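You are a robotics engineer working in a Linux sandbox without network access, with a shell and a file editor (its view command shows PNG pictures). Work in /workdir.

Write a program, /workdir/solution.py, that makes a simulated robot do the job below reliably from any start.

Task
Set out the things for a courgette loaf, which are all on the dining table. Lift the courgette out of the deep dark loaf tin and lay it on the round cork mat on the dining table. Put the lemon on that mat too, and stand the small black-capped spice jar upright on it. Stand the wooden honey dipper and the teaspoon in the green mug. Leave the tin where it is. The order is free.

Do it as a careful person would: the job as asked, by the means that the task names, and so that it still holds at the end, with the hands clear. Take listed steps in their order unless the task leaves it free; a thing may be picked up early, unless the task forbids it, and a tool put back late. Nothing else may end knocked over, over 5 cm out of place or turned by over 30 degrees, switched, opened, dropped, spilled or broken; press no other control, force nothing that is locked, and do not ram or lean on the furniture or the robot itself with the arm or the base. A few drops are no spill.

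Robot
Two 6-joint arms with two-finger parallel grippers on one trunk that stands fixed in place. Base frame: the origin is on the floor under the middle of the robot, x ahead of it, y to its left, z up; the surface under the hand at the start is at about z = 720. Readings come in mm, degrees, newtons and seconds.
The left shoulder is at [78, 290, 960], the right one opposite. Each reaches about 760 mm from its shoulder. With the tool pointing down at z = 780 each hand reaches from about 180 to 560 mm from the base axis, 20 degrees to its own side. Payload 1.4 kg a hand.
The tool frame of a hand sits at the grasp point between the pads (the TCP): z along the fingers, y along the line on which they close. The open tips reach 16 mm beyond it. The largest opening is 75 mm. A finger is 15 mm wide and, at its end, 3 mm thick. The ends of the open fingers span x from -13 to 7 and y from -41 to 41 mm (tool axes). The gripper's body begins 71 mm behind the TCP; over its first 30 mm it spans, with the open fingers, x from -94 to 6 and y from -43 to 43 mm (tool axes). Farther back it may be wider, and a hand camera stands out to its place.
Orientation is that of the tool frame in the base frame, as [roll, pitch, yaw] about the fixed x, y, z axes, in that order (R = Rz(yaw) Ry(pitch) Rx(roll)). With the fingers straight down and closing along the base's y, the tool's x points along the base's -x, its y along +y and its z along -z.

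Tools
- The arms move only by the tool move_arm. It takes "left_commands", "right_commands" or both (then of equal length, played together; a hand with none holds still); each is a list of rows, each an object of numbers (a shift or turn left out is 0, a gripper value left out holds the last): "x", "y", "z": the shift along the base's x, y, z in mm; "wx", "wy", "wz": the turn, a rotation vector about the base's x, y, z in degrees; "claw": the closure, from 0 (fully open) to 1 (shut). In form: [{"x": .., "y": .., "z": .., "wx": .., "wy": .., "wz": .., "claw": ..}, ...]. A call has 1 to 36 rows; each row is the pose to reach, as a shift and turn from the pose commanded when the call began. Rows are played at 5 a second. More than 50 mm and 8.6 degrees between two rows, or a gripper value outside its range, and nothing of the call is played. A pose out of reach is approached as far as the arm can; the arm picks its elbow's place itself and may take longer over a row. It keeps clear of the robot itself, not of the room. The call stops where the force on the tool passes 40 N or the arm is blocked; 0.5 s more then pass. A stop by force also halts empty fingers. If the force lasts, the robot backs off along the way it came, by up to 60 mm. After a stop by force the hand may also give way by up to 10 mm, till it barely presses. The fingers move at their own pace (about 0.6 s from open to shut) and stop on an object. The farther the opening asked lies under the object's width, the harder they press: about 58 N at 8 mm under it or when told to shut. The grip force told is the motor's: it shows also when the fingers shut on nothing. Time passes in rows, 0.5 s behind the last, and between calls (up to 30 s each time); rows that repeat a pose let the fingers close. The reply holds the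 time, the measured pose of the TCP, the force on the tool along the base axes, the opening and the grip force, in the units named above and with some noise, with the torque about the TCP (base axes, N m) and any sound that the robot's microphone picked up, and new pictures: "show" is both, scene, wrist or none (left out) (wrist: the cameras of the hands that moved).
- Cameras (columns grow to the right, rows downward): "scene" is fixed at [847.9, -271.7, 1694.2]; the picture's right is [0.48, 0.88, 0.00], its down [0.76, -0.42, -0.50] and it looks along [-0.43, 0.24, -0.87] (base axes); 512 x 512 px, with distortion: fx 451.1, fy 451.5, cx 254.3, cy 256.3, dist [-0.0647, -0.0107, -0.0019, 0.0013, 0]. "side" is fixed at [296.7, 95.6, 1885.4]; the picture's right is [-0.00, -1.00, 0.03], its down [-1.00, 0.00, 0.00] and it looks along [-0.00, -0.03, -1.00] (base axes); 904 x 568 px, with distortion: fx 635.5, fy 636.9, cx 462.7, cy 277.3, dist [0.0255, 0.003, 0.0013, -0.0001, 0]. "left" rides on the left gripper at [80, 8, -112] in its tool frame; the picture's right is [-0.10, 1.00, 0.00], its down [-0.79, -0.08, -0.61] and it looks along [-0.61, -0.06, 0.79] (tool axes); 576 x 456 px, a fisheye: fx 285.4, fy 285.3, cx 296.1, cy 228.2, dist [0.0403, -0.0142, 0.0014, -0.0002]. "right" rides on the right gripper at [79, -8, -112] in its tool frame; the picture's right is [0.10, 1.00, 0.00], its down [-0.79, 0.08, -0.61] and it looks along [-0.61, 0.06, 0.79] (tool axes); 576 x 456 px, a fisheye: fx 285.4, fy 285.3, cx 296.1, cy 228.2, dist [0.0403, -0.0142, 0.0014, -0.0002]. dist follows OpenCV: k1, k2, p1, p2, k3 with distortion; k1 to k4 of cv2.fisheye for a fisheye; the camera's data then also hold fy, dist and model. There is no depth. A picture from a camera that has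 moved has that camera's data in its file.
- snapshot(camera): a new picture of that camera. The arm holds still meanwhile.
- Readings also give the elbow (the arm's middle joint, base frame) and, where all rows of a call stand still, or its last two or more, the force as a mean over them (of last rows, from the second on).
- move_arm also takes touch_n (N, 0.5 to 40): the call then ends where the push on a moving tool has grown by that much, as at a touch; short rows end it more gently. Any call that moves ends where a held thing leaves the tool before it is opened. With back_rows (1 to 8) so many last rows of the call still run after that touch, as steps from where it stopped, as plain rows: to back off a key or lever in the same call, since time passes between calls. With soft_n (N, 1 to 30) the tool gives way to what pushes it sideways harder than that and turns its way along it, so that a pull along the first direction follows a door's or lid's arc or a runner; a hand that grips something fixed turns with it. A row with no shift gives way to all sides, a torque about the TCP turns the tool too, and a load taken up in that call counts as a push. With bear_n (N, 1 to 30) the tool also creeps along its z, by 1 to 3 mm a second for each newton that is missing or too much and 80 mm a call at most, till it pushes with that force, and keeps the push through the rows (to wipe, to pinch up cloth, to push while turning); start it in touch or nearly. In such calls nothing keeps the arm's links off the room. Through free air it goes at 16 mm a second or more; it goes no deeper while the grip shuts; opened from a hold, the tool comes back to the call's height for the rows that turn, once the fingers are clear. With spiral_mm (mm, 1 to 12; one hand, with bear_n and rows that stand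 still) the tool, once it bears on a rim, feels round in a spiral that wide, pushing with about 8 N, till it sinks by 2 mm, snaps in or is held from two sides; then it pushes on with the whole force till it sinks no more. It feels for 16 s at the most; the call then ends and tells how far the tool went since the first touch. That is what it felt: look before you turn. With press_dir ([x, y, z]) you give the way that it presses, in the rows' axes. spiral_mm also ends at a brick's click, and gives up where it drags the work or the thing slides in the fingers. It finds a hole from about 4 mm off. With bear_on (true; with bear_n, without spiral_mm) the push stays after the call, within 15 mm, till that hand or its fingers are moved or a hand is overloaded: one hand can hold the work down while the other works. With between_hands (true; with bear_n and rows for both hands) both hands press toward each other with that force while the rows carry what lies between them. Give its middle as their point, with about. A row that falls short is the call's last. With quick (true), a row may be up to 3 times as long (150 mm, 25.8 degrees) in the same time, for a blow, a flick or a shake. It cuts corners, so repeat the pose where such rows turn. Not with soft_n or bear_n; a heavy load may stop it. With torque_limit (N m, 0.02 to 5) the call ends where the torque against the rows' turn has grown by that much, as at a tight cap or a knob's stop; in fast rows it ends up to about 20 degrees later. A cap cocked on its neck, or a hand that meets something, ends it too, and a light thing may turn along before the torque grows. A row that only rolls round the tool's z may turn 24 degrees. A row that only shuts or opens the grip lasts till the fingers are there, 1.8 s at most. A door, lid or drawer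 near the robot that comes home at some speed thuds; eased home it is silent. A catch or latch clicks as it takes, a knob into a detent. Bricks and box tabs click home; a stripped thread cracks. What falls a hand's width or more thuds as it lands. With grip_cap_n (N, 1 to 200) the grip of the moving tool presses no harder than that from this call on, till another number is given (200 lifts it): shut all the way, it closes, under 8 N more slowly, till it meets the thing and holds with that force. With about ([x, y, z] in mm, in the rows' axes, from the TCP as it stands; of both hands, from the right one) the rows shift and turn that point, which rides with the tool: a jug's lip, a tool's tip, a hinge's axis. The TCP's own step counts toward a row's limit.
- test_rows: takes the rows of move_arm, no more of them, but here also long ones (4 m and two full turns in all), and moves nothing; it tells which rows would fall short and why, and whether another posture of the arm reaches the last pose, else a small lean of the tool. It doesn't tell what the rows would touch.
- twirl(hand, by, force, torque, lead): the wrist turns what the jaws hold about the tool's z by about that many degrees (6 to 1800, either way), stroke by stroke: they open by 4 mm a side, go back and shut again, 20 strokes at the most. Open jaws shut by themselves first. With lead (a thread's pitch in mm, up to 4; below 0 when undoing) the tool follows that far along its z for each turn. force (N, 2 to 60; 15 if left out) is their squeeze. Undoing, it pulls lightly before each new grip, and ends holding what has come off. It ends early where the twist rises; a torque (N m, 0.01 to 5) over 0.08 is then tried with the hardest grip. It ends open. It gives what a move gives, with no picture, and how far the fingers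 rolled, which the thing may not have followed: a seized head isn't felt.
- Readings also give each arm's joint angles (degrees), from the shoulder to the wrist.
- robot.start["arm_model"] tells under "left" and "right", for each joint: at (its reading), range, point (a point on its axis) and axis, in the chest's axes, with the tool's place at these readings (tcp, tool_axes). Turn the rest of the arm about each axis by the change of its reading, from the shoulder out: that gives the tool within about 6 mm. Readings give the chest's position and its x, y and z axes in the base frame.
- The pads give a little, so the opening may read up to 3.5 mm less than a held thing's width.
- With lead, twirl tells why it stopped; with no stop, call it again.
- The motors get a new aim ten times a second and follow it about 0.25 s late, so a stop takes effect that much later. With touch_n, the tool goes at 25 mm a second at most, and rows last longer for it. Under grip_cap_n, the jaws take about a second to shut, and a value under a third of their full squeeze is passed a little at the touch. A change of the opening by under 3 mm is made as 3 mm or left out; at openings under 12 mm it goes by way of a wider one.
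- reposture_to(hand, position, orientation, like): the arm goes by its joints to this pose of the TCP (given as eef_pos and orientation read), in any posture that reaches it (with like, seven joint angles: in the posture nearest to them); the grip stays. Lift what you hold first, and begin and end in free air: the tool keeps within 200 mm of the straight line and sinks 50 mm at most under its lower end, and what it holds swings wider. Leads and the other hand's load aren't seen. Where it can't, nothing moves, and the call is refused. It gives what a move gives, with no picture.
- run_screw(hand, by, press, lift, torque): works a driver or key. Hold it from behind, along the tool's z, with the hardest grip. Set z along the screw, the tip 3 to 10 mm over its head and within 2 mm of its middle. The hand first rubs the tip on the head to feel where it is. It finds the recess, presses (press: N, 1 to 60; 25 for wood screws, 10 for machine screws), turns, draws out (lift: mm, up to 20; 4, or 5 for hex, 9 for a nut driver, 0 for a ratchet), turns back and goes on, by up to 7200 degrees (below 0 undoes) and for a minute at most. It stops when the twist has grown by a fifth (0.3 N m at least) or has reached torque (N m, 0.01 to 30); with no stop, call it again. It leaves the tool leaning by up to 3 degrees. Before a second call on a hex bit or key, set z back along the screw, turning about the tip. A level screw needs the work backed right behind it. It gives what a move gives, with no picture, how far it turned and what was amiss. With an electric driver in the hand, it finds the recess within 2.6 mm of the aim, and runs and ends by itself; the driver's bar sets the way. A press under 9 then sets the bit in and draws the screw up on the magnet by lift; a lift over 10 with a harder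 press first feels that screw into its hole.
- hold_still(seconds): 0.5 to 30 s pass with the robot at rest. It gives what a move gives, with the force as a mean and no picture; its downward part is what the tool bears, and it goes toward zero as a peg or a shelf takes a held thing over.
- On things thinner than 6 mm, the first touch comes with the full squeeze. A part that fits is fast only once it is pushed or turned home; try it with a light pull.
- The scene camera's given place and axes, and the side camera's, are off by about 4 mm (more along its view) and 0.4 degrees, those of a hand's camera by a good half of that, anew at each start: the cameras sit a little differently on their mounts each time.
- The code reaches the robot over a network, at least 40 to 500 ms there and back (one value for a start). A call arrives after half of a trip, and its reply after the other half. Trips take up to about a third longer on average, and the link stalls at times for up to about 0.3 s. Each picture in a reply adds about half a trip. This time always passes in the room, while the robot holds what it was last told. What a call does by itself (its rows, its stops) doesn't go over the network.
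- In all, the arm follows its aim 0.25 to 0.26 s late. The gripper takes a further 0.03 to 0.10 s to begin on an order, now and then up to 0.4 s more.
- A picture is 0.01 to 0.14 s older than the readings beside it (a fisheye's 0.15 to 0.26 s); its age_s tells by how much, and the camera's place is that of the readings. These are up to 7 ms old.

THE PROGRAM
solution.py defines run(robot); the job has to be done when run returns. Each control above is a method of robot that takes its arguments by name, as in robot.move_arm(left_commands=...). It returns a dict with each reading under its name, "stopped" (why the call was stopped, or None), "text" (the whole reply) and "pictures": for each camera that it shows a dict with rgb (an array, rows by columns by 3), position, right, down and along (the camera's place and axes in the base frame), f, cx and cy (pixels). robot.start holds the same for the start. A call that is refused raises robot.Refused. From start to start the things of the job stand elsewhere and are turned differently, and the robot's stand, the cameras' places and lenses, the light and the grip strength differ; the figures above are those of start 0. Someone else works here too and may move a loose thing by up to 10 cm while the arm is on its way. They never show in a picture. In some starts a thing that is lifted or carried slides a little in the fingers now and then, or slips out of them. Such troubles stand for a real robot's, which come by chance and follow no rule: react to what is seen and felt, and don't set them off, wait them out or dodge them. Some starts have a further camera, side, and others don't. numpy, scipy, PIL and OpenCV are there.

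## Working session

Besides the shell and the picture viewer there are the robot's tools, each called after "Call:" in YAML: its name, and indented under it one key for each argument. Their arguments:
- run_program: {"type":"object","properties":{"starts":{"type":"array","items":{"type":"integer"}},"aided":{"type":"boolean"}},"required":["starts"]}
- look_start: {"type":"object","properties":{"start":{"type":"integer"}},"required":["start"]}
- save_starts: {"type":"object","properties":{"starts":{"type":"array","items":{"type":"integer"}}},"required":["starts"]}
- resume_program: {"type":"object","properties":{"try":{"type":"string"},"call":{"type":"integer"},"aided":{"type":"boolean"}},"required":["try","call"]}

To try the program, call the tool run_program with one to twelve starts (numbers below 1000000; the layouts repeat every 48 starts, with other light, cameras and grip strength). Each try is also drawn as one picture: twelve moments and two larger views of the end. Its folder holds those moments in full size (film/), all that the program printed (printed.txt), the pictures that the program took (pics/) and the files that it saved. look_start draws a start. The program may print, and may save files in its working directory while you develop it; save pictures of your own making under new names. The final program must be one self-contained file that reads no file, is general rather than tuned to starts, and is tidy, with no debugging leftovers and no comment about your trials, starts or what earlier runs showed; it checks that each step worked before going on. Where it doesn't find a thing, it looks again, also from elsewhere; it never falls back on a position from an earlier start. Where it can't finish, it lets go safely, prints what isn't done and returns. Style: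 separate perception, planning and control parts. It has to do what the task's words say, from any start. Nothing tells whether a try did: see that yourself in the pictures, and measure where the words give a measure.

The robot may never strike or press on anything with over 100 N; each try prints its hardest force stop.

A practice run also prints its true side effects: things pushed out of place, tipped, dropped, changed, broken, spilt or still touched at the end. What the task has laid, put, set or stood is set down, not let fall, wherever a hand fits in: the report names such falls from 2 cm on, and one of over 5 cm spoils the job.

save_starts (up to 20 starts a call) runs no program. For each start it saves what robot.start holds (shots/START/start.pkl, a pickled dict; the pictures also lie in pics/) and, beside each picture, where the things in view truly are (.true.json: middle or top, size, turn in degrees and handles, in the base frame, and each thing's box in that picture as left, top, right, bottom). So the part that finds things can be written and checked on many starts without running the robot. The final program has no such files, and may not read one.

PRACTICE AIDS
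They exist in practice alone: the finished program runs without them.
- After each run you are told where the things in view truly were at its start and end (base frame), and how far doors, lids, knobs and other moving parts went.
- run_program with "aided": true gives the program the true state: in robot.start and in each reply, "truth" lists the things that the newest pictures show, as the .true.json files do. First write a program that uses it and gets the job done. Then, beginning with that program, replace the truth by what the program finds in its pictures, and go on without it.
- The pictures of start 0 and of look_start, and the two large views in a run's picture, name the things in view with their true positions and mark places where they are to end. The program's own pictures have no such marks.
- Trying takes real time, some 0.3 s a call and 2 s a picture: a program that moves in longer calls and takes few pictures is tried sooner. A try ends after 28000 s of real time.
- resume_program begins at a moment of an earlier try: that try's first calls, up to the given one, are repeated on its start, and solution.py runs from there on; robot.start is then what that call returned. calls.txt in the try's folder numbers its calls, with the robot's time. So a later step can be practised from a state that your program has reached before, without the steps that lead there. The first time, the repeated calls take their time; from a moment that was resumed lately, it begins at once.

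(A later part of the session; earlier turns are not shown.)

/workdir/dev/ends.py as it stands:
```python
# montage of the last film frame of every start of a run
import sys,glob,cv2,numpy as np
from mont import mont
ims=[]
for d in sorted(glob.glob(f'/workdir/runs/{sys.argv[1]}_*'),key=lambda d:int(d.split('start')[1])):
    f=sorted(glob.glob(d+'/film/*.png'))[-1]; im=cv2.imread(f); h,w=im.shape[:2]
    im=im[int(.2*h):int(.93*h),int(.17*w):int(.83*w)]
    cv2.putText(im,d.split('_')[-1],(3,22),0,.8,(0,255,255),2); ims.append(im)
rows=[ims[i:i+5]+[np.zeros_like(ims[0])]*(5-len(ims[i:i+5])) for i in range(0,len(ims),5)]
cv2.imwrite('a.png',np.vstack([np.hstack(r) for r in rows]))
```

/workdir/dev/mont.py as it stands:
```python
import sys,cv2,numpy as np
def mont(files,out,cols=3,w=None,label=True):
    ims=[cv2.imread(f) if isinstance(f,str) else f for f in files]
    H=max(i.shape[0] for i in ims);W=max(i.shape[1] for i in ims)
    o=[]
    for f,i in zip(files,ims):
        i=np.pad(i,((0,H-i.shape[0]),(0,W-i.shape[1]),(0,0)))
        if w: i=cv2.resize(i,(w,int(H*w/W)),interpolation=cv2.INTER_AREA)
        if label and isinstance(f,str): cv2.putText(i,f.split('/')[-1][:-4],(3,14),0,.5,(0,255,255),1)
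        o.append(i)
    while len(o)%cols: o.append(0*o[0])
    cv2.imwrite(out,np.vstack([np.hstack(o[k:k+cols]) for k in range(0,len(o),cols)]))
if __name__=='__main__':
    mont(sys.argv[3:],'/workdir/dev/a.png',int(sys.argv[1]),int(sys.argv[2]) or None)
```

```bash
cd /workdir; sed -n 1,420p solution.py
```

```text
"""Set out the things for a courgette loaf.

The file has five parts: geometry (rotations, cameras, the arm, the shapes of
the things), perception (where the hands and the things truly are), planning
(grasps, places and paths), control (driving an arm) and the job itself.
Lengths are in mm, angles in degrees, all in the robot's base frame.
"""
import copy
from contextlib import suppress
from dataclasses import dataclass, replace
from itertools import product

import cv2
import numpy as np
from scipy.optimize import minimize
from scipy.spatial.transform import Rotation

# ----------------------------------------------------------------------------
# Geometry
# ----------------------------------------------------------------------------

X, Y, Z = np.eye(3)
TABLE_Z = 720.0
MAT_Z = 726.0
MAT_RADIUS = 180.0


def dot(a, b):
    return np.einsum("...i,...i", a, b)


def length(v):
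    return np.sqrt(dot(v, v))


def unit(v):
    v = np.asarray(v, float)
    return v / np.maximum(length(v), 1e-9)[..., None]


def rotation(vector):
    """Rotation matrices of rotation vectors."""
    vector = np.asarray(vector, float)
    matrices = Rotation.from_rotvec(vector.reshape(-1, 3), degrees=True).as_matrix()
    return matrices.reshape(vector.shape[:-1] + (3, 3))


def turn(axis, angle):
    return rotation(axis * np.asarray(angle, float)[..., None])


def rotation_vector(matrix):
    return Rotation.from_matrix(matrix).as_rotvec(degrees=True)


def apply(matrix, v):
    return (matrix @ np.asarray(v, float)[..., None])[..., 0]


def transposed(matrix):
    return np.swapaxes(matrix, -1, -2)


def heading(angle):
    angle = np.radians(angle)
    return np.stack([np.cos(angle), np.sin(angle), np.zeros_like(angle)], -1)


def azimuth(v):
    return np.degrees(np.arctan2(v[..., 1], v[..., 0]))


def angle_between(a, b):
    return np.degrees(np.arccos(np.clip(dot(unit(a), unit(b)), -1, 1)))


def grid(*values):
    """Every combination of the values, as one flat array for each argument."""
    return [g.ravel() for g in np.meshgrid(*[np.asarray(v, float) for v in values], indexing="ij")]


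def pairs(first, second):
    """Every pair of indices into two arrays of these lengths."""
    return np.divmod(np.arange(first * second), second)


def circle(centre, radius, z, count):
    """Points of a level circle and their outward normals."""
    normals = heading(np.arange(count) * 360.0 / count)
    return np.array([centre[0], centre[1], z]) + radius * normals, normals


@dataclass
class Pose:
    """A position and an orientation, or arrays of them."""
    p: np.ndarray
    R: np.ndarray

    def __getitem__(self, index):
        return Pose(self.p[index], self.R[index])

    def __mul__(self, other):
        return Pose(self.p + apply(self.R, other.p), self.R @ other.R)

    def inverse(self):
        return Pose(-apply(transposed(self.R), self.p), transposed(self.R))

    def shifted(self, shift):
        p = self.p + shift
        return Pose(p, np.broadcast_to(self.R, p.shape + (3,)))

    def nudged(self, change):
        """Shifted and turned a little (three values each), along its own axes."""
        return self * Pose(change[:3], rotation(change[3:]))

    def place(self, points):
        """Points given in this frame, in the base frame."""
        return self.p[..., None, :] + points @ transposed(self.R)

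    def towards(self, other, parts):
        """Poses on the straight way to another pose."""
        parts = np.asarray(parts, float)[:, None]
        swing = rotation_vector(other.R @ self.R.T)
        return Pose(self.p + parts * (other.p - self.p), rotation(parts * swing) @ self.R)


class Camera:
    """A picture with its lens and its pose."""

    def __init__(self, picture):
        self.rgb = np.asarray(picture["rgb"])
        axes = np.array([picture["right"], picture["down"], picture["along"]], float).T
        self.pose = Pose(np.array(picture["position"], float), Rotation.from_matrix(axes).as_matrix())
        self.focal = np.array([picture["f"], picture.get("fy", picture["f"])], float)
        self.middle = np.array([picture["cx"], picture["cy"]], float)
        self.dist = np.append(np.array(picture.get("dist", []), float), np.zeros(5))[:5]
        self.fisheye = picture.get("model") == "fisheye"

    def at(self, pose):
        moved = copy.copy(self)
        moved.pose = pose
        return moved

    def reduced(self, scale):
        small = copy.copy(self)
        small.rgb = cv2.resize(self.rgb, None, fx=scale, fy=scale, interpolation=cv2.INTER_AREA)
        small.focal, small.middle = scale * self.focal, scale * (self.middle + 0.5) - 0.5
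        return small

    def window(self, centre, size, scale):
        """A square part of the picture, magnified, and the function that cuts it from a like image."""
        shift = (size - 1) / 2 - scale * centre
        warp = np.column_stack([scale * np.eye(2), shift])
        part = copy.copy(self)
        part.rgb = cv2.warpAffine(cv2.GaussianBlur(self.rgb, (0, 0), 0.4 / min(scale, 1)), warp, (size, size),
                                  borderMode=cv2.BORDER_REPLICATE)
        part.focal, part.middle = scale * self.focal, scale * self.middle + shift
        return part, lambda mask: cv2.warpAffine(mask.astype(np.float32), warp, (size, size)) > 0.99

    def _fisheye_gain(self, angle):
        k, a = self.dist, angle * angle
        return 1 + a * (k[0] + a * (k[1] + a * (k[2] + a * k[3])))

    def _distorted(self, x, y):
        k1, k2, p1, p2, k3 = self.dist
        r = np.minimum(x * x + y * y, 1.5)
        gain = 1 + r * (k1 + r * (k2 + r * k3))
        return np.stack([x * gain + 2 * p1 * x * y + p2 * (r + 2 * x * x),
                         y * gain + 2 * p2 * x * y + p1 * (r + 2 * y * y)], -1)

    def project(self, points):
        local = (points - self.pose.p) @ self.pose.R
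        if self.fisheye:
            radius = length(local[..., :2]) + 1e-9
            angle = np.arctan2(radius, local[..., 2])
            flat = local[..., :2] * (angle * self._fisheye_gain(np.minimum(angle, 1.6)) / radius)[..., None]
        else:
            depth = np.maximum(local[..., 2], 1.0)
            flat = self._distorted(local[..., 0] / depth, local[..., 1] / depth)
        return flat * self.focal + self.middle

    def rays(self, pixels):
        flat = (np.asarray(pixels, float) - self.middle) / self.focal
        if self.fisheye:
            radius = angle = length(flat) + 1e-9
            for _ in range(4):
                angle = radius / self._fisheye_gain(angle)
            local = np.concatenate([flat * (np.sin(angle) / radius)[..., None], np.cos(angle)[..., None]], -1)
        else:
            ideal = flat
            for _ in range(6):
                ideal = ideal + flat - self._distorted(ideal[..., 0], ideal[..., 1])
            local = unit(np.concatenate([ideal, np.ones_like(ideal[..., :1])], -1))
        return local @ self.pose.R.T

    def on_plane(self, pixels, z):
        """Where the pixels' rays meet a level plane; far away if they miss it."""
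        rays = self.rays(pixels)
        return self.pose.p + rays * ((z - self.pose.p[2]) / np.minimum(rays[..., 2], -1e-3))[..., None]

    def shows(self, pixels, border=3):
        height, width = self.rgb.shape[:2]
        inside = ((pixels >= border) & (pixels <= np.array([width, height]) - 1 - border)).all(-1)
        if self.fisheye:
            inside &= length((pixels - self.middle) / self.focal) < 1.06
        return inside

    def pixels(self):
        height, width = self.rgb.shape[:2]
        return np.stack(np.meshgrid(np.arange(width), np.arange(height)), -1).astype(float)


# The arm. Its joints are azimuth, shoulder, elbow, wrist pitch, wrist yaw and
# roll, counted alike on both sides; at zero it points straight up.
SIDE = {"left": 1, "right": -1}
SHOULDER_OFFSET = 20.0
UPPER_ARM = 264.0
FOREARM = np.array([-60.0, 0.0, 245.0])
WRIST_LINK = 74.0
WRIST_TO_TCP = np.array([44.0, 0.0, 166.3])
JOINT_LOW = np.array([-145.0, -85.0, 38.0, -87.0, -75.0, -117.0])
JOINT_HIGH = np.array([145.0, 115.0, 165.0, 87.0, 75.0, 117.0])
FULL_OPENING = 75.0
PINCH = np.array([-4.0, 0.0, 10.0])


class Linkage:
    """An arm's links on its base, which may be a little off its nominal place."""

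    def __init__(self, side, base_error=np.zeros(6)):
        self.side = side
        self.base = Pose(np.array([60.0, 300.0 * SIDE[side], 960.0]), np.eye(3)).nudged(base_error)

    def frames(self, q):
        """The elbow, the frame behind the wrist's pitch joint, and the tool."""
        frame = self.base.R @ turn(Z, q[..., 0])
        shoulder = self.base.p + SHOULDER_OFFSET * frame[..., 0]
        elbow = shoulder + UPPER_ARM * (frame @ turn(Y, q[..., 1]))[..., 2]
        wrist = Pose(elbow + frame @ turn(Y, q[..., 1] + q[..., 2]) @ FOREARM, frame @ turn(Y, q[..., 1:4].sum(-1)))
        axes = wrist.R @ turn(X, q[..., 4]) @ turn(Z, q[..., 5])
        return elbow, wrist, Pose(wrist.p + WRIST_LINK * wrist.R[..., 2] + axes @ WRIST_TO_TCP, axes)

    def tool(self, q):
        return self.frames(q)[2]

    def joints(self, tool):
        """Inverse kinematics with the elbow up; NaN where the pose is out of reach."""
        tool = self.base.inverse() * tool
        centre = tool.p - tool.R @ WRIST_TO_TCP
        swing = np.arctan2(centre[..., 1], centre[..., 0])
        outward = heading(np.degrees(swing))
        fingers = tool.R[..., 2]
        pitch = np.arctan2(dot(fingers, outward), fingers[..., 2]) % (2 * np.pi)
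        yaw = np.arcsin(np.clip(-dot(fingers, np.cross(Z, outward)), -1, 1))
        yaw_axis = outward * np.cos(pitch)[..., None] - Z * np.sin(pitch)[..., None]
        roll = np.arctan2(-dot(yaw_axis, tool.R[..., 1]), dot(yaw_axis, tool.R[..., 0]))
        out = length(centre[..., :2]) - SHOULDER_OFFSET - WRIST_LINK * np.sin(pitch)
        up = centre[..., 2] - WRIST_LINK * np.cos(pitch)
        forearm = length(FOREARM)
        cosine = (out ** 2 + up ** 2 - UPPER_ARM ** 2 - forearm ** 2) / (2 * UPPER_ARM * forearm)
        bend = np.arccos(np.where(np.abs(cosine) <= 1, cosine, np.nan))
        shoulder = np.arctan2(out, up) - np.arctan2(forearm * np.sin(bend), UPPER_ARM + forearm * np.cos(bend))
        elbow = bend - np.arctan2(FOREARM[0], FOREARM[2])
        return np.degrees(np.stack([swing, shoulder, elbow, pitch - shoulder - elbow, yaw, roll], -1))

    def torques(self, q, load):
        """Roughly what each joint bears, in N m, with a load in kg."""
        elbow, wrist, tool = self.frames(q + np.vstack([np.zeros(6), np.eye(6)]))
        hand = tool.p + tool.R @ np.array([-40.0, 0.0, -110.0])
        moment = (1.2 * elbow + wrist.p + 1.1 * hand + load * tool.p)[:, 2]
        return (moment[1:] - moment[0]) * 9.81e-3 / np.radians(1)

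    def balls(self, q):
        """Centres and radii of balls that cover the hand's body, the wrist and the forearm."""
        elbow, wrist, tool = self.frames(q)
        body = body_balls(self.side)
        motors = np.array([[-45, 0, WRIST_LINK, 40], [-72, 0, WRIST_LINK, 40], [0, 0, 35, 42], [0, 0, 0, 52]])
        forearm = elbow[..., None, :] + np.array([[0.3], [0.55], [0.8]]) * (wrist.p - elbow)[..., None, :]
        centres = np.concatenate([tool.place(body[:, :3]), wrist.place(motors[:, :3]), forearm], -2)
        return centres, np.concatenate([body[:, 3], motors[:, 3], [55.0] * 3])


NOMINAL = {side: Linkage(side) for side in SIDE}

# A finger, from its tip back: z, the least and greatest x, and its thickness.
FINGER_SECTIONS = np.array([[16, -6, 4, 2.5], [0, -20, 6, 4], [-12, -29, 6, 6], [-30, -43, 6, 13],
                            [-42, -52, 6, 19], [-53, -94, 6, 23], [-68, -94, 6, 23]], float)


def finger_corners(opening, sign):
    """The corners of one finger's sections, in the tool frame."""
    return np.array([[(x, sign * (opening / 2 + y), z) for x in (back, front) for y in (0, thickness)]
                     for z, back, front, thickness in FINGER_SECTIONS])


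def _finger_cover():
    """Balls (x, y, z, radius) that cover one finger of a shut hand."""
    balls = []
    for z in (14, 7, 0, -9, -18, -28, -40):
        back, front, thickness = (np.interp(-z, -FINGER_SECTIONS[:, 0], FINGER_SECTIONS[:, k]) for k in (1, 2, 3))
        radius = max(thickness / 2, 1.5)
        balls += [(x, thickness / 2, z, radius) for x in np.linspace(back + radius, front - radius, 2 if z > -9 else 3)]
    return np.array(balls + [(x, 11.5, -61, 12.5) for x in (-4, -24, -44, -64, -84)])


FINGER_COVER = _finger_cover()


def finger_balls(opening):
    """Centres in the tool frame and radii of balls that cover both fingers."""
    one = FINGER_COVER[:, :3] + np.asarray(opening, float)[..., None, None] / 2 * Y
    return np.concatenate([one, one * [1, -1, 1]], -2), np.tile(FINGER_COVER[:, 3], 2)


def body_balls(side):
    """Balls that cover the rest of the hand and its camera."""
    balls = [(x, y, -83, 17) for x in (-8, -32, -56, -80) for y in (-29, 0, 29)]
    balls += [(-44, 0, z, 34) for z in (-112, -139, -166)]
    balls += [(x, 8 * SIDE[side], -120, radius) for x, radius in ((5, 10), (30, 10), (55, 10), (84, 19))]
    return np.array(balls, float)


# The things, as outlines turned about their axis: (place along it, radius).
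OUTLINES = {name: np.array(outline, float) for name, outline in {
    "courgette": [(-104, 11), (-98, 19.5), (-70, 23.5), (0, 21.5), (55, 19.5), (78, 15.5), (91, 9.5), (104, 5)],
    "lemon": [(-39, 5), (-31, 17), (-22, 23.8), (-11, 27.6), (0, 28.8), (11, 27.6), (22, 23.8), (31, 17), (39, 5)],
    "orange": [(-35, 8), (-29, 22), (-17, 33.5), (0, 38), (17, 33.5), (29, 22), (35, 8)],
    "jar": [(-42.5, 21), (9, 22), (23, 16), (25.5, 18.5), (42.5, 18.5)],
    "dipper": [(-70, 2), (-64, 4.2), (22, 3.6), (35, 8), (39, 11), (57, 11.5), (66, 5.5), (70, 2)],
    "spoon": [(-70, 3), (-64, 4.4), (20, 2.3), (27, 5), (35, 12), (47, 14.8), (60, 12), (70, 4)],
    "mug": [(-44, 36), (-38, 37.5), (44, 38)],
    "mat": [(-3, MAT_RADIUS), (3, MAT_RADIUS)],
}.items()}
UTENSILS = ("spoon", "dipper")
TIN_RIM = np.array([125.0, 65.0, 35.0])
TIN_BOTTOM = TABLE_Z + 4
TIN_FLOOR = np.array([100.0, 42.0])
TIN_FLARE = np.array([15.0, 13.0])
TIN_OVERHANG = 16.0
MUG_INNER_RADIUS = 34.5
MUG_FLOOR = TABLE_Z + 6
MUG_RIM = TABLE_Z + 88
MUG_HANDLE = np.array([[28, 48, 9], [24, 64, 9], [10, 71, 9], [-6, 71, 9], [-22, 62, 9]], float)
BEAM_CENTRE = np.array([46.5, 0.0, 828.5])
BEAM_HALF = np.array([120.0, 431.0, 30.0])


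@dataclass
class Thing:
    """A thing's middle, its axis and a direction across it: that of the mug's
    handle, or of the width of the spoon's bowl or of the tin."""
    name: str
    centre: np.ndarray
    axis: np.ndarray
    across: np.ndarray

    @classmethod
    def at(cls, name, frame):
        return cls(name, frame.p, frame.R[:, 0], frame.R[:, 1])

    @property
    def outline(self):
        return OUTLINES[self.name]

    @property
    def upright(self):
        return self.axis[2] > 0.9

    @property
    def head(self):
        """The middle of a utensil's head."""
        return self.centre + 50 * self.axis

    @property
    def size(self):
        """The radius of a ball round it."""
        return {"tin": length(TIN_RIM), "mug": 88.0}.get(self.name) or length(self.outline).max()

    def radius_at(self, along):
        return np.interp(along, *self.outline.T)

    def frame(self):
        return Pose(self.centre, np.stack([self.axis, self.across, np.cross(self.axis, self.across)], -1))

    def moved(self, pose):
        """This thing, given in the pose's frame, in the base frame."""
        return Thing.at(self.name, pose * self.frame())

    def ends(self):
        return self.centre + np.outer(self.outline[[0, -1], 0], self.axis)

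    def balls(self):
        """Balls (place along the axis, radius) that fill the thing."""
        end = self.outline[-1, 0]
        along = np.linspace(-end, end, 15)[1:-1]
        return along, np.minimum(self.radius_at(along), end - np.abs(along) + 2)

    def lowest(self):
        along, radius = self.outline.T
        if self.name == "spoon":
            radius = radius * 0.45
        return (self.centre[2] + along * self.axis[2] - radius * length(self.axis[:2])).min()

    def highest(self):
        if self.name == "tin":
            return self.centre[2] + TIN_RIM[2]
        along, radius = self.outline.T
        return (self.centre[2] + along * self.axis[2] + radius * length(self.axis[:2])).max()

    def resting(self, z):
        return replace(self, centre=self.centre + Z * (z - self.lowest()))

    def distance(self, points):
        """How far the points are outside the thing."""
        if self.name == "tin":
            local = np.abs((points - self.centre) @ self.frame().R)
            height = points[..., 2] - TIN_BOTTOM
            hollow = (TIN_FLOOR + TIN_FLARE * (height / 66)[..., None] - local[..., :2]).min(-1)
            return np.maximum(box_distance(local - TIN_RIM), np.minimum(hollow, height))
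        along = (points - self.centre) @ self.axis
```

Call:
run_program:
  starts: [1000,1005,1010,1015,1020,1025,1030,1035,1040,1045]

```text
start 1000: the program ran to its end; ended at 344 s after 181 calls; force stops 0; side effects: none; picture: runs/027_start1000/film.png
truly, at the start (base frame, mm): courgette middle [370.0, 60.0, 747.0], turned -90.0 degrees; round place mat middle [510.0, -280.0, 723.0], turned -90.0 degrees; lemon middle [220.0, -181.0, 748.0], turned -166.0 degrees; jar of cinnamon middle [487.0, 66.0, 762.0], turned 98.0 degrees; honey dipper middle [417.0, 238.0, 732.0], turned -179.0 degrees; stoneware mug middle [606.0, 210.0, 764.0], turned 144.0 degrees; teaspoon middle [259.0, 147.0, 727.0], turned 83.0 degrees; loaf tin middle [370.0, 60.0, 755.0], turned -90.0 degrees
truly, at the end (base frame, mm): courgette middle [510.0, -351.0, 749.0], turned 180.0 degrees; round place mat middle [510.0, -280.0, 723.0], turned -90.0 degrees; lemon middle [436.0, -234.0, 754.0], turned 102.0 degrees; jar of cinnamon middle [559.0, -210.0, 768.0], turned 46.0 degrees; honey dipper middle [635.0, 203.0, 786.0], turned 153.0 degrees; stoneware mug middle [606.0, 210.0, 764.0], turned 144.0 degrees; teaspoon middle [626.0, 211.0, 783.0], turned -117.0 degrees
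spoon: it slipped from the fingers
spoon: it slipped from the fingers

start 1005: the program ran to its end; ended at 1118 s after 429 calls; force stops 0; side effects: none; picture: runs/027_start1005/film.png
truly, at the start (base frame, mm): courgette middle [370.0, 110.0, 747.0], turned -90.0 degrees; round place mat middle [510.0, -230.0, 723.0], turned -90.0 degrees; lemon middle [249.0, -89.0, 748.0], turned 90.0 degrees; jar of cinnamon middle [601.0, 17.0, 762.0], turned -85.0 degrees; honey dipper middle [450.0, 385.0, 732.0], turned -44.0 degrees; stoneware mug middle [522.0, 130.0, 764.0], turned 159.0 degrees; teaspoon middle [228.0, 97.0, 727.0], turned 93.0 degrees; loaf tin middle [370.0, 110.0, 755.0], turned -90.0 degrees
truly, at the end (base frame, mm): courgette middle [514.0, -300.0, 749.0], turned -165.0 degrees; round place mat middle [510.0, -230.0, 723.0], turned -90.0 degrees; lemon middle [435.0, -183.0, 754.0], turned 66.0 degrees; jar of cinnamon middle [588.0, -155.0, 768.0], turned -86.0 degrees; honey dipper middle [554.0, 113.0, 784.0], turned 103.0 degrees; stoneware mug middle [522.0, 130.0, 764.0], turned 159.0 degrees; teaspoon middle [549.0, 131.0, 783.0], turned -135.0 degrees
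dipper: it isn't where it was
dipper: not found
spoon: it slipped from the fingers
spoon: a move was stopped: stopped in row 8 (left hand): the held thing left the tool; the commanded pose is now the measured one
dipper: it isn't where it was
dipper: not found
dipper: it isn't where it was
dipper: not found
Not done: dipper

start 1010: the program ran to its end; ended at 265 s after 152 calls; force stops 0; side effects: none; picture: runs/027_start1010/film.png
truly, at the start (base frame, mm): courgette middle [370.0, 60.0, 747.0], turned -90.0 degrees; round place mat middle [510.0, -280.0, 723.0], turned -90.0 degrees; lemon middle [238.0, 22.0, 748.0], turned -178.0 degrees; jar of cinnamon middle [593.0, -45.0, 762.0], turned 170.0 degrees; honey dipper middle [509.0, 370.0, 732.0], turned -91.0 degrees; stoneware mug middle [612.0, 194.0, 764.0], turned 7.0 degrees; teaspoon middle [265.0, 155.0, 727.0], turned 89.0 degrees; loaf tin middle [370.0, 60.0, 755.0], turned -90.0 degrees
truly, at the end (base frame, mm): courgette middle [513.0, -351.0, 749.0], turned 180.0 degrees; round place mat middle [510.0, -280.0, 723.0], turned -90.0 degrees; lemon middle [439.0, -235.0, 754.0], turned 122.0 degrees; jar of cinnamon middle [562.0, -207.0, 768.0], turned 161.0 degrees; honey dipper middle [597.0, 178.0, 786.0], turned 153.0 degrees; stoneware mug middle [612.0, 194.0, 764.0], turned 7.0 degrees; teaspoon middle [613.0, 183.0, 792.0], turned 122.0 degrees

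start 1015: the program ran to its end; ended at 286 s after 161 calls; force stops 0; side effects: none; picture: runs/027_start1015/film.png
truly, at the start (base frame, mm): courgette middle [420.0, 60.0, 747.0], turned -90.0 degrees; round place mat middle [560.0, -280.0, 723.0], turned -90.0 degrees; lemon middle [277.0, -209.0, 748.0], turned 96.0 degrees; jar of cinnamon middle [641.0, -55.0, 762.0], turned -123.0 degrees; honey dipper middle [582.0, 273.0, 732.0], turned 167.0 degrees; stoneware mug middle [716.0, 174.0, 764.0], turned 8.0 degrees; teaspoon middle [274.0, 20.0, 727.0], turned 67.0 degrees; loaf tin middle [420.0, 60.0, 755.0], turned -90.0 degrees
truly, at the end (base frame, mm): courgette middle [560.0, -353.0, 749.0], turned -165.0 degrees; round place mat middle [560.0, -280.0, 723.0], turned -90.0 degrees; lemon middle [488.0, -235.0, 754.0], turned 122.0 degrees; jar of cinnamon middle [614.0, -206.0, 768.0], turned -127.0 degrees; honey dipper middle [710.0, 164.0, 786.0], turned -164.0 degrees; stoneware mug middle [716.0, 174.0, 764.0], turned 8.0 degrees; teaspoon middle [705.0, 162.0, 783.0], turned 125.0 degrees

start 1020: the program ran to its end; ended at 308 s after 155 calls; force stops 0; side effects: none; picture: runs/027_start1020/film.png
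truly, at the start (base frame, mm): courgette middle [420.0, 110.0, 747.0], turned -90.0 degrees; round place mat middle [560.0, -230.0, 723.0], turned -90.0 degrees; lemon middle [293.0, -122.0, 748.0], turned 36.0 degrees; jar of cinnamon middle [646.0, 59.0, 762.0], turned 70.0 degrees; honey dipper middle [538.0, 366.0, 732.0], turned -167.0 degrees; stoneware mug middle [653.0, 201.0, 764.0], turned -87.0 degrees; teaspoon middle [283.0, 117.0, 727.0], turned -56.0 degrees; loaf tin middle [420.0, 110.0, 755.0], turned -90.0 degrees
truly, at the end (base frame, mm): courgette middle [562.0, -301.0, 749.0], turned -165.0 degrees; round place mat middle [560.0, -230.0, 723.0], turned -90.0 degrees; lemon middle [490.0, -184.0, 754.0], turned 38.0 degrees; jar of cinnamon middle [614.0, -180.0, 768.0], turned 54.0 degrees; honey dipper middle [668.0, 222.0, 788.0], turned 169.0 degrees; stoneware mug middle [653.0, 201.0, 764.0], turned -87.0 degrees; teaspoon middle [672.0, 205.0, 792.0], turned -161.0 degrees

start 1025: the program ran to its end; ended at 329 s after 188 calls; force stops 0; side effects: none; picture: runs/027_start1025/film.png
truly, at the start (base frame, mm): courgette middle [370.0, 110.0, 747.0], turned -90.0 degrees; round place mat middle [510.0, -230.0, 723.0], turned -90.0 degrees; lemon middle [215.0, -97.0, 748.0], turned 166.0 degrees; jar of cinnamon middle [534.0, -3.0, 762.0], turned -1.0 degrees; honey dipper middle [353.0, 328.0, 732.0], turned 106.0 degrees; stoneware mug middle [540.0, 284.0, 764.0], turned 74.0 degrees; teaspoon middle [251.0, 181.0, 727.0], turned -113.0 degrees; loaf tin middle [370.0, 110.0, 755.0], turned -90.0 degrees
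truly, at the end (base frame, mm): courgette middle [510.0, -301.0, 749.0], turned -165.0 degrees; round place mat middle [510.0, -230.0, 723.0], turned -90.0 degrees; lemon middle [440.0, -185.0, 754.0], turned 107.0 degrees; jar of cinnamon middle [563.0, -158.0, 768.0], turned -2.0 degrees; honey dipper middle [550.0, 266.0, 782.0], turned -167.0 degrees; stoneware mug middle [540.0, 284.0, 764.0], turned 74.0 degrees; teaspoon middle [556.0, 287.0, 794.0], turned -135.0 degrees
dipper: it has moved too far in the fingers
dipper: it has moved too far in the fingers
spoon: it slipped from the fingers

start 1030: the program ran to its end; ended at 293 s after 159 calls; force stops 0; side effects: none; picture: runs/027_start1030/film.png
truly, at the start (base frame, mm): courgette middle [420.0, 110.0, 747.0], turned -90.0 degrees; round place mat middle [560.0, -230.0, 723.0], turned -90.0 degrees; lemon middle [318.0, -186.0, 748.0], turned 10.0 degrees; jar of cinnamon middle [629.0, 63.0, 762.0], turned 172.0 degrees; honey dipper middle [545.0, 346.0, 732.0], turned 43.0 degrees; stoneware mug middle [588.0, 189.0, 764.0], turned -112.0 degrees; teaspoon middle [311.0, 195.0, 727.0], turned -89.0 degrees; loaf tin middle [420.0, 110.0, 755.0], turned -90.0 degrees
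truly, at the end (base frame, mm): courgette middle [560.0, -301.0, 749.0], turned -165.0 degrees; round place mat middle [560.0, -230.0, 723.0], turned -90.0 degrees; lemon middle [482.0, -180.0, 754.0], turned -42.0 degrees; jar of cinnamon middle [614.0, -157.0, 768.0], turned 173.0 degrees; honey dipper middle [601.0, 216.0, 785.0], turned -89.0 degrees; stoneware mug middle [588.0, 189.0, 764.0], turned -112.0 degrees; teaspoon middle [606.0, 198.0, 784.0], turned 153.0 degrees

start 1035: the program ran to its end; ended at 254 s after 152 calls; force stops 0; side effects: none; picture: runs/027_start1035/film.png
truly, at the start (base frame, mm): courgette middle [370.0, 110.0, 747.0], turned -90.0 degrees; round place mat middle [510.0, -230.0, 723.0], turned -90.0 degrees; lemon middle [280.0, -120.0, 748.0], turned 63.0 degrees; jar of cinnamon middle [540.0, -12.0, 762.0], turned 94.0 degrees; honey dipper middle [566.0, 347.0, 732.0], turned 29.0 degrees; stoneware mug middle [638.0, 194.0, 764.0], turned -169.0 degrees; teaspoon middle [241.0, 61.0, 727.0], turned 99.0 degrees; loaf tin middle [370.0, 110.0, 755.0], turned -90.0 degrees
truly, at the end (base frame, mm): courgette middle [510.0, -301.0, 749.0], turned -166.0 degrees; round place mat middle [510.0, -230.0, 723.0], turned -90.0 degrees; lemon middle [436.0, -184.0, 754.0], turned 48.0 degrees; jar of cinnamon middle [559.0, -159.0, 768.0], turned 89.0 degrees; honey dipper middle [646.0, 212.0, 786.0], turned -5.0 degrees; stoneware mug middle [638.0, 193.0, 764.0], turned -167.0 degrees; teaspoon middle [664.0, 213.0, 786.0], turned -158.0 degrees

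start 1040: the program ran to its end; ended at 283 s after 156 calls; force stops 0; side effects: none; picture: runs/027_start1040/film.png
truly, at the start (base frame, mm): courgette middle [370.0, 60.0, 747.0], turned -90.0 degrees; round place mat middle [510.0, -280.0, 723.0], turned -90.0 degrees; lemon middle [273.0, -229.0, 748.0], turned 125.0 degrees; jar of cinnamon middle [566.0, 0.0, 762.0], turned -106.0 degrees; honey dipper middle [514.0, 247.0, 732.0], turned -106.0 degrees; stoneware mug middle [620.0, 105.0, 764.0], turned -162.0 degrees; teaspoon middle [207.0, 49.0, 727.0], turned 78.0 degrees; loaf tin middle [370.0, 60.0, 755.0], turned -90.0 degrees
truly, at the end (base frame, mm): courgette middle [511.0, -350.0, 749.0], turned 180.0 degrees; round place mat middle [510.0, -280.0, 723.0], turned -90.0 degrees; lemon middle [445.0, -232.0, 754.0], turned 91.0 degrees; jar of cinnamon middle [564.0, -207.0, 768.0], turned -110.0 degrees; honey dipper middle [647.0, 98.0, 787.0], turned 170.0 degrees; stoneware mug middle [620.0, 105.0, 764.0], turned -162.0 degrees; teaspoon middle [645.0, 100.0, 784.0], turned 111.0 degrees

start 1045: the program ran to its end; ended at 279 s after 156 calls; force stops 0; side effects: none; picture: runs/027_start1045/film.png
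truly, at the start (base frame, mm): courgette middle [420.0, 60.0, 747.0], turned -90.0 degrees; round place mat middle [560.0, -280.0, 723.0], turned -90.0 degrees; lemon middle [266.0, -126.0, 748.0], turned -84.0 degrees; jar of cinnamon middle [633.0, -33.0, 762.0], turned -86.0 degrees; honey dipper middle [605.0, 204.0, 732.0], turned -70.0 degrees; stoneware mug middle [571.0, 58.0, 764.0], turned -21.0 degrees; teaspoon middle [299.0, 110.0, 727.0], turned -100.0 degrees; loaf tin middle [420.0, 60.0, 755.0], turned -90.0 degrees
truly, at the end (base frame, mm): courgette middle [559.0, -351.0, 749.0], turned -165.0 degrees; round place mat middle [560.0, -280.0, 723.0], turned -90.0 degrees; lemon middle [487.0, -227.0, 754.0], turned -87.0 degrees; jar of cinnamon middle [612.0, -231.0, 768.0], turned -99.0 degrees; honey dipper middle [568.0, 57.0, 788.0], turned 115.0 degrees; stoneware mug middle [571.0, 58.0, 764.0], turned -21.0 degrees; teaspoon middle [565.0, 63.0, 782.0], turned 172.0 degrees
```

```bash
cd /workdir/dev; python3 ends.py 027; ls ../runs/027_start1005 ../runs/027_start1005/film; ls ../runs/027_start1005/pics | wc -l; cat ../runs/027_start1005/printed.txt
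```

```text
../runs/027_start1005:
calls.txt
film
film.png
pics
printed.txt
solution.py

../runs/027_start1005/film:
00_0s.png
01_237s.png
02_497s.png
03_691s.png
04_792s.png
05_880s.png
06_922s.png
07_981s.png
08_1011s.png
09_1055s.png
10_1094s.png
11_1118s.png
398
dipper: it isn't where it was
dipper: not found
spoon: it slipped from the fingers
spoon: a move was stopped: stopped in row 8 (left hand): the held thing left the tool; the commanded pose is now the measured one
dipper: it isn't where it was
dipper: not found
dipper: it isn't where it was
dipper: not found
Not done: dipper
```

View /workdir/runs/027_start1005/film.png

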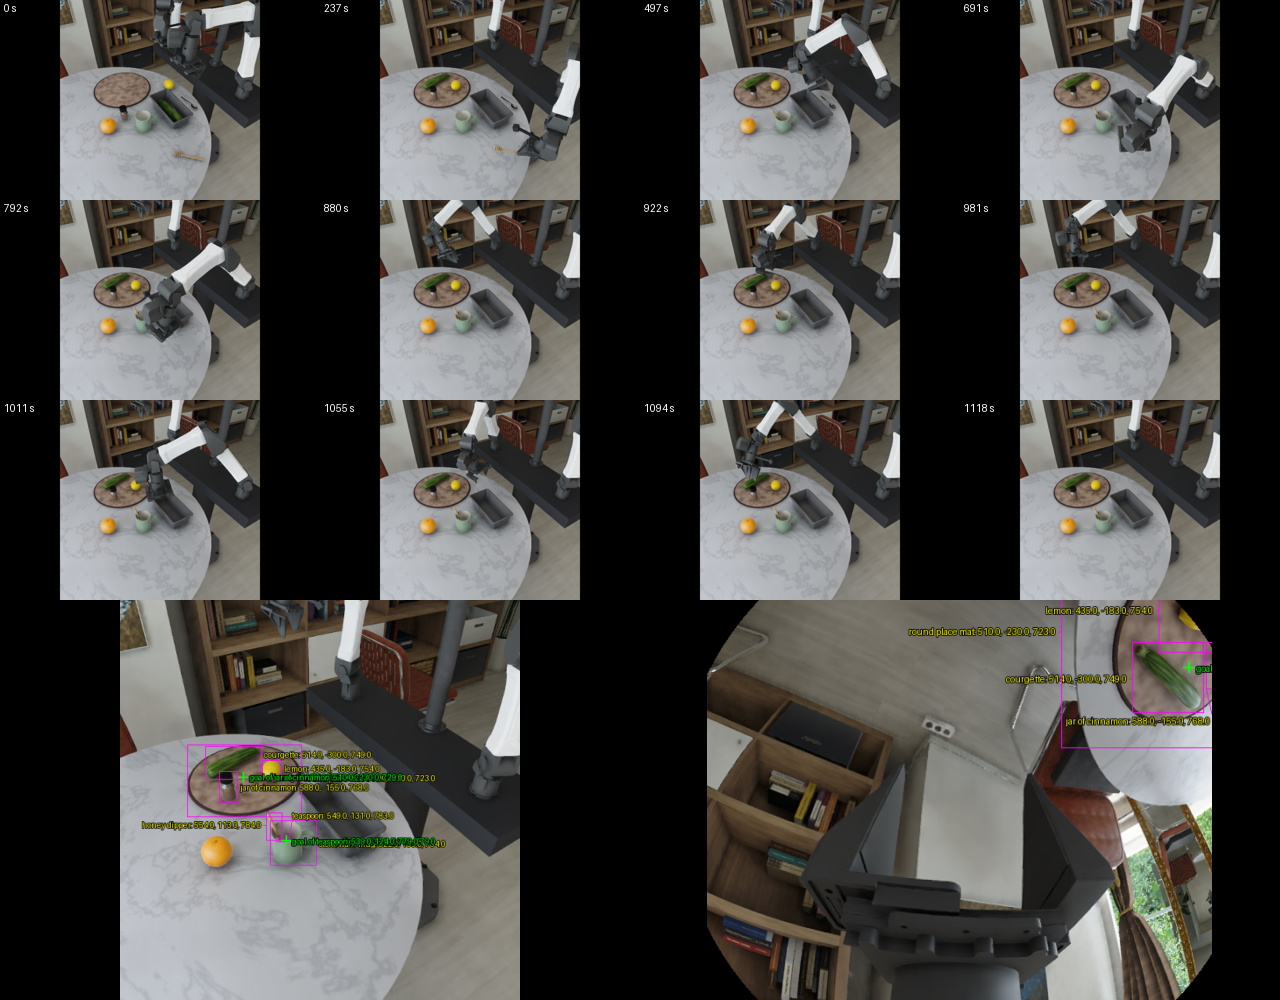

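View /workdir/dev/a.png

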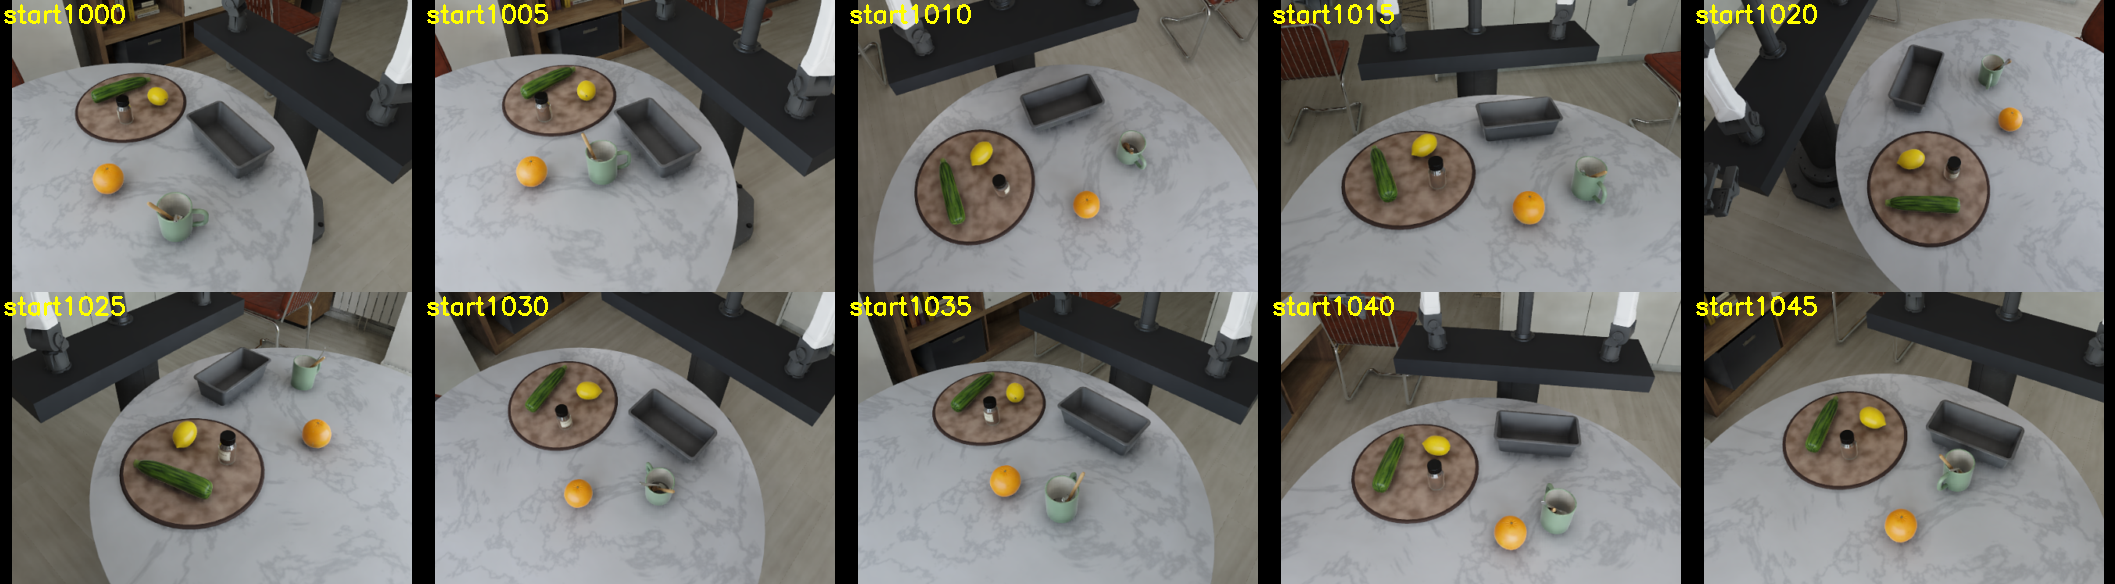

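```bash
cd /workdir; cat dev/parts/p4_job.py
```

```text
# ----------------------------------------------------------------------------
# The job
# ----------------------------------------------------------------------------

# The things in the order of work, each with the arm that is tried first.
USUAL_SIDE = {"courgette": "right", "lemon": "right", "jar": "right", "dipper": "left", "spoon": "left"}
OTHER_SIDE = {"left": "right", "right": "left"}
GRIP_FORCE = {"courgette": 16, "lemon": 10, "jar": 20, "dipper": 15, "spoon": 7}
HELD_WIDTH = {"courgette": (28, 54), "lemon": (42, 72), "jar": (30, 52), "dipper": (3, 16), "spoon": (1.1, 16)}
LEAST_SQUEEZE = 2.0
# A spoon that has rolled between the fingers is held by its faces, and then firmly.
FLAT_WIDTH, FLAT_FORCE = 4.0, 35
MASS = {"courgette": 0.25, "lemon": 0.11, "jar": 0.1, "dipper": 0.02, "spoon": 0.02}
SURVEY = {"left": [(540, 260), (400, 60), (270, 200)], "right": [(500, -160), (470, 60), (270, -20)]}
OUTSKIRTS = [(380, 330), (650, 120), (350, -260), (650, -200), (560, -420), (230, 100)]
PARKED = np.array([60.0, -5, 95, 80, 0, 0])
ROUNDS, ATTEMPTS = 3, 5
LEEWAY = 4.0


class Job:
    """Sets the things out one by one. After a setback it lets go, looks and tries anew."""

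    def __init__(self, robot):
        self.robot = robot
        self.calibration = Calibration()
        self.arms = {side: Arm(robot, side, self.calibration) for side in SIDE}
        self.scene = Scene(self.calibration)
        self.missing = set()
        self.leeway = 0.0

    # Looking

    def view(self, name):
        """A new view of a camera, and whether the camera's place could be checked in it."""
        camera = Camera(self.robot.snapshot(camera=name)["pictures"][name])
        others = [(arm.linkage, arm.joints, arm.opening) for arm in self.arms.values() if arm.side != name]
        if name == "scene":
            hidden = arms_mask(self.calibration.scene_camera(camera), others)
            if self.calibration.map is None:
                self.calibration.take_map(camera, hidden)
            return View(name, self.calibration.scene_camera(camera), hidden, self.calibration), True
        arm = self.arms[name]
        hidden = (hand_mask(self.calibration.mounted(name, camera, arm.motors), arm.opening)
                  | arms_mask(self.calibration.hand_camera(name, camera, arm.motors), others))
        checked = self.calibration.register(name, camera, arm.motors, hidden)
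        return View(name, self.calibration.hand_camera(name, camera, arm.motors), hidden, self.calibration), checked

    def look(self, *names):
        views = [self.view(name)[0] for name in names]
        loads = [arm.load.moved(arm.tool) for arm in self.arms.values() if arm.load]
        self.scene.update(views, *loads)
        return views

    def survey(self):
        """Looks over the table with every camera, which also shows where the hands truly are."""
        self.park_both()
        views = [self.view("scene")]
        for arm in self.arms.values():
            for xy in SURVEY[arm.side]:
                with suppress(Setback):
                    self.visit(arm, np.array([*xy, TABLE_Z]), 340)
                    views.append(self.view(arm.side))
        self.scene.update([view for view, checked in views if checked])

    def find(self, name):
        """Looks for a thing from ever other places, till it is seen."""
        thing, lines = self.scene.things.get(name), []
        targets = [thing.centre] * 3 if thing else []
        targets += [np.array([*xy, TABLE_Z]) for xy in SURVEY["left"] + SURVEY["right"] + OUTSKIRTS]
        for count, target in enumerate(targets):
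            if self.scene.is_sure(name) or name in self.missing:
                break
            with suppress(Setback):
                if count == 2:
                    self.park_both()
                    self.look("scene")
                if not self.scene.is_sure(name):
                    arm = self.arms["left" if target[1] > 30 else "right"]
                    self.visit(arm, target, 400 if name == "tin" else 270, avoid=lines[-2:])
                    lines.append(target - self.look(arm.side, "scene")[0].camera.pose.p)
        if not self.scene.is_sure(name) and name not in self.missing:
            print(f"{name}: not found")
            self.missing.add(name)

    # Moving

    def planner(self, arm):
        other = self.arms[OTHER_SIDE[arm.side]]
        elbow, wrist, tool = other.linkage.frames(other.joints)
        parts = [Capsule(other.linkage.base.p, elbow, 60), Capsule(elbow, wrist.p, 60),
                 Capsule(wrist.p, tool.p, 60), Capsule(*tool.place(np.array([[-75.0, 0, -90], [80, 0, -120]])), 45)]
        return Planner(arm.linkage, arm.joint_error, self.scene, parts, self.leeway)

    def travel(self, arm, goal, opening=FULL_OPENING):
        opening = arm.opening if arm.load else opening
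        path = self.planner(arm).path(arm.joints, goal, max(arm.opening, opening), arm.load)
        if path is None:
            raise Setback("there is no free way")
        arm.follow(path, opening=None if arm.load else opening)

    def draw_back(self, arm, name=None):
        arm.straight(self.planner(arm).way_out(arm.joints, arm.opening, name))

    def park(self, arm):
        goal = PARKED * [SIDE[arm.side], 1, 1, 1, 1, 1]
        for _ in range(3):
            if length(goal - arm.motors) < 6:
                return
            try:
                self.travel(arm, goal + arm.joint_error)
            except Setback:
                with suppress(Setback):
                    self.draw_back(arm)

    def park_both(self):
        for arm in self.arms.values():
            self.park(arm)

    def visit(self, arm, target, distance, **wishes):
        self.park(self.arms[OTHER_SIDE[arm.side]])
        q = self.planner(arm).viewpoint(arm.joints, target, distance, **wishes)
        if q is None:
            raise Setback("there is no viewpoint")
        self.travel(arm, q)

    # Taking

    def choose(self, name):
        """An arm and a grasp that get the thing to its goal, else such as get it to a better place."""
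        thing = self.scene.things[name]
        plans = [Planner.to_goal, Planner.to_better_place] + [Planner.drag] * (name in UTENSILS)
        sides = USUAL_SIDE[name], OTHER_SIDE[USUAL_SIDE[name]]
        for leeway, plan, side in product((0.0, LEEWAY), plans, sides):
            self.leeway = leeway
            self.park(self.arms[OTHER_SIDE[side]])
            grasp = plan(self.planner(self.arms[side]), thing)
            if grasp is not None:
                self.leeway += LEEWAY / 2
                return self.arms[side], grasp
        return None, None

    def aim_anew(self, arm, name, grasp):
        """Looks at the thing from where the hand is and adapts the grasp to what is seen."""
        before = self.scene.things[name]
        self.look(arm.side)
        seen = self.scene.things[name]
        if not self.scene.is_sure(name) or length(seen.ends() - before.ends()).max() > 18:
            raise Setback("it isn't where it was")
        grasp = self.planner(arm).regrasp(grasp, before, seen)
        if grasp is None:
            raise Setback("there is no room for the hand")
        return grasp

    def reach(self, arm, name, grasp, height):
        """Brings the hand to a height above a grasp, looking on the way. Returns the grasp as adapted."""
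        self.travel(arm, arm.linkage.joints(grasp.hover(self.scene.things[name])), grasp.opening)
        above = height * Z
        for back in (30, 0):
            grasp = self.aim_anew(arm, name, grasp)
            arm.settle(grasp.backed(back).shifted(above), 2.5)
        grasp = self.aim_anew(arm, name, grasp)
        if length(grasp.tool.p + above - arm.tool.p) > 4:
            arm.settle(grasp.tool.shifted(above), 2.5)
        return grasp

    def drag(self, arm, name, grasp):
        """Draws a utensil over the table under the shut fingertips."""
        thing = self.scene.things[name]
        self.reach(arm, name, grasp, 18)
        arm.bear_down()
        self.scene.take(name)
        self.scene.release(Thing.at(name, trailed(thing, grasp.hold.p[0], grasp.lift)))
        arm.straight(arm.tool.shifted(grasp.lift), **ON_THE_TABLE)

    def take(self, arm, name, grasp):
        """Picks a thing up. Returns the spot from which it came."""
        grasp = self.reach(arm, name, grasp, 5 * (name in UTENSILS))
        if name in UTENSILS:
            arm.bear_down()
        if arm.tool.p[2] > grasp.tool.p[2] + 8:
            raise Setback("the fingers don't get down to it")
        arm.grip(GRIP_FORCE[name], on_the_table=name in UTENSILS)
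        if name == "spoon" and arm.opening < FLAT_WIDTH:
            arm.grip(FLAT_FORCE)
        if arm.squeeze < LEAST_SQUEEZE or not HELD_WIDTH[name][0] < arm.opening < HELD_WIDTH[name][1]:
            raise Setback("the fingers didn't get it")
        drift = (grasp.tool.p - arm.tool.p) @ arm.tool.R * [1, 0, 1]
        arm.load = Thing.at(name, grasp.hold.inverse().shifted(drift))
        self.calibration.load[arm.side] = MASS[name]
        self.scene.take(name)
        origin = Spot(arm.tool * arm.load.frame(), grasp.lift, 0.0)
        with suppress(Setback):
            arm.settle(arm.tool.shifted(grasp.lift), 6)
        return origin

    # Putting

    @staticmethod
    def holds(arm):
        return not arm.slipped and arm.opening > HELD_WIDTH["spoon"][0]

    def check_load(self, arm):
        """Makes sure that the thing is still in the hand, and looks round."""
        if not self.holds(arm):
            raise Setback("it slipped from the fingers")
        self.look(arm.side, "scene")

    def go_above(self, arm, spot):
        self.travel(arm, arm.linkage.joints((spot.frame * arm.load.frame().inverse()).shifted(spot.entry)))

    def lay_down(self, arm, spot):
        """Lowers the load onto a spot, if nothing has been moved meanwhile."""
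        self.go_above(arm, spot)
        before = dict(self.scene.things)
        self.check_load(arm)
        if any(length(thing.centre - before.get(name, thing).centre) > 20 for name, thing in self.scene.things.items()):
            raise Setback("something has been moved")
        arm.land(spot.frame * arm.load.frame().inverse())

    def check_mug(self, arm, expected):
        """Makes sure that the mug is near a place, and tells how far it is off."""
        self.check_load(arm)
        shift = self.scene.things["mug"].centre - expected
        if not self.scene.is_sure("mug") or length(shift) > 12:
            raise Setback("the mug isn't where it was")
        return shift

    def stand_in_mug(self, arm, spot):
        """Lowers a utensil head first to the mug's floor, allowing for how it now sits in the fingers."""
        planned = self.scene.things["mug"].centre
        self.go_above(arm, spot)
        shift = self.check_mug(arm, planned)
        before, arm.load = arm.load, self.scene.backdrop.in_hand(arm.load, arm.tool)
        tool = spot.frame.shifted(shift) * before.frame().inverse()
        tool = tool.shifted(tool.R @ (before.head - arm.load.head))
        if angle_between(before.axis, arm.load.axis) > 15 or np.isinf(
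                self.planner(arm).place_cost(before.name, tool, spot.entry)):
            raise Setback("it has moved too far in the fingers")
        arm.settle(tool.shifted(spot.entry), 2.5)
        arm.straight(tool.shifted(0.55 * spot.entry))
        self.check_mug(arm, planned + shift)
        arm.straight(tool, pressing=True)
        if arm.load.moved(arm.tool).lowest() > MUG_FLOOR + 38:
            raise Setback("something is in its way in the mug")
        arm.relax()

    def deliver(self, arm, origin):
        """Sets the load down at its goal; failing that on the table, or where it came from."""
        choices = [Planner.goal_spots] * 3 + [Planner.spots_on_table] * 2 + [None] * 2
        while choices:
            spots = choices.pop(0)
            into_mug = spots is Planner.goal_spots and arm.load.name in UTENSILS
            try:
                self.check_load(arm)
                if into_mug and not self.scene.is_sure("mug"):
                    raise Setback("the mug isn't in sight")
                planner = self.planner(arm)
                spot = planner.place(arm.load, arm.joints, spots(planner, arm.load)) if spots else origin
                if spot is not None:
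                    return (self.stand_in_mug if into_mug else self.lay_down)(arm, spot)
                choices = [other for other in choices if other is not spots]
            except Setback as setback:
                if not self.holds(arm):
                    raise
                print(f"{arm.load.name}: {setback}")
                with suppress(Setback):
                    rise = (MUG_RIM + 12 + SLIDE if into_mug else MAT_Z + LIFT) - arm.load.moved(arm.tool).lowest()
                    arm.straight(arm.tool.shifted(max(rise, 0) * Z))
                    if into_mug and not self.scene.is_sure("mug"):
                        self.go_above(arm, origin)
        load = arm.load.moved(arm.tool)
        arm.land(arm.tool.shifted((self.scene.support(load) - load.lowest()) * Z))

    def let_go(self, arm, name):
        if arm.load:
            self.scene.release(arm.load.moved(arm.tool))
            arm.load, self.calibration.load[arm.side] = None, 0.0
        with suppress(Setback):
            if arm.gripping:
                arm.open(max(release_opening(name), arm.opening + 6))
            self.draw_back(arm, name)

    # The whole

    def set_out(self, name):
        """Brings one thing to its goal, and looks whether it is there."""
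        for _ in range(ATTEMPTS):
            for other in WEIGHTS:
                self.find(other)
            needed = [name, "mug"] if name in UTENSILS else [name]
            if self.scene.is_done(name) or not all(map(self.scene.is_sure, needed)):
                return
            arm, grasp = self.choose(name)
            if arm is None:
                print(f"{name}: no hand can take it")
                return
            try:
                if grasp.opening:
                    self.deliver(arm, self.take(arm, name, grasp))
                else:
                    self.drag(arm, name, grasp)
                self.let_go(arm, name)
                if name not in UTENSILS:
                    self.look(arm.side, "scene")
            except Setback as setback:
                print(f"{name}: {setback}")
                self.let_go(arm, name)
                self.scene.doubted.add(name)
        self.find(name)

    def run(self):
        self.survey()
        for _ in range(ROUNDS):
            self.missing.clear()
            for name in USUAL_SIDE:
                self.set_out(name)
            self.park_both()
            self.look("scene")
            undone = [name for name in USUAL_SIDE if not self.scene.is_done(name)]
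            if not undone:
                return
        print("Not done:", ", ".join(undone))


def run(robot):
    Job(robot).run()
```

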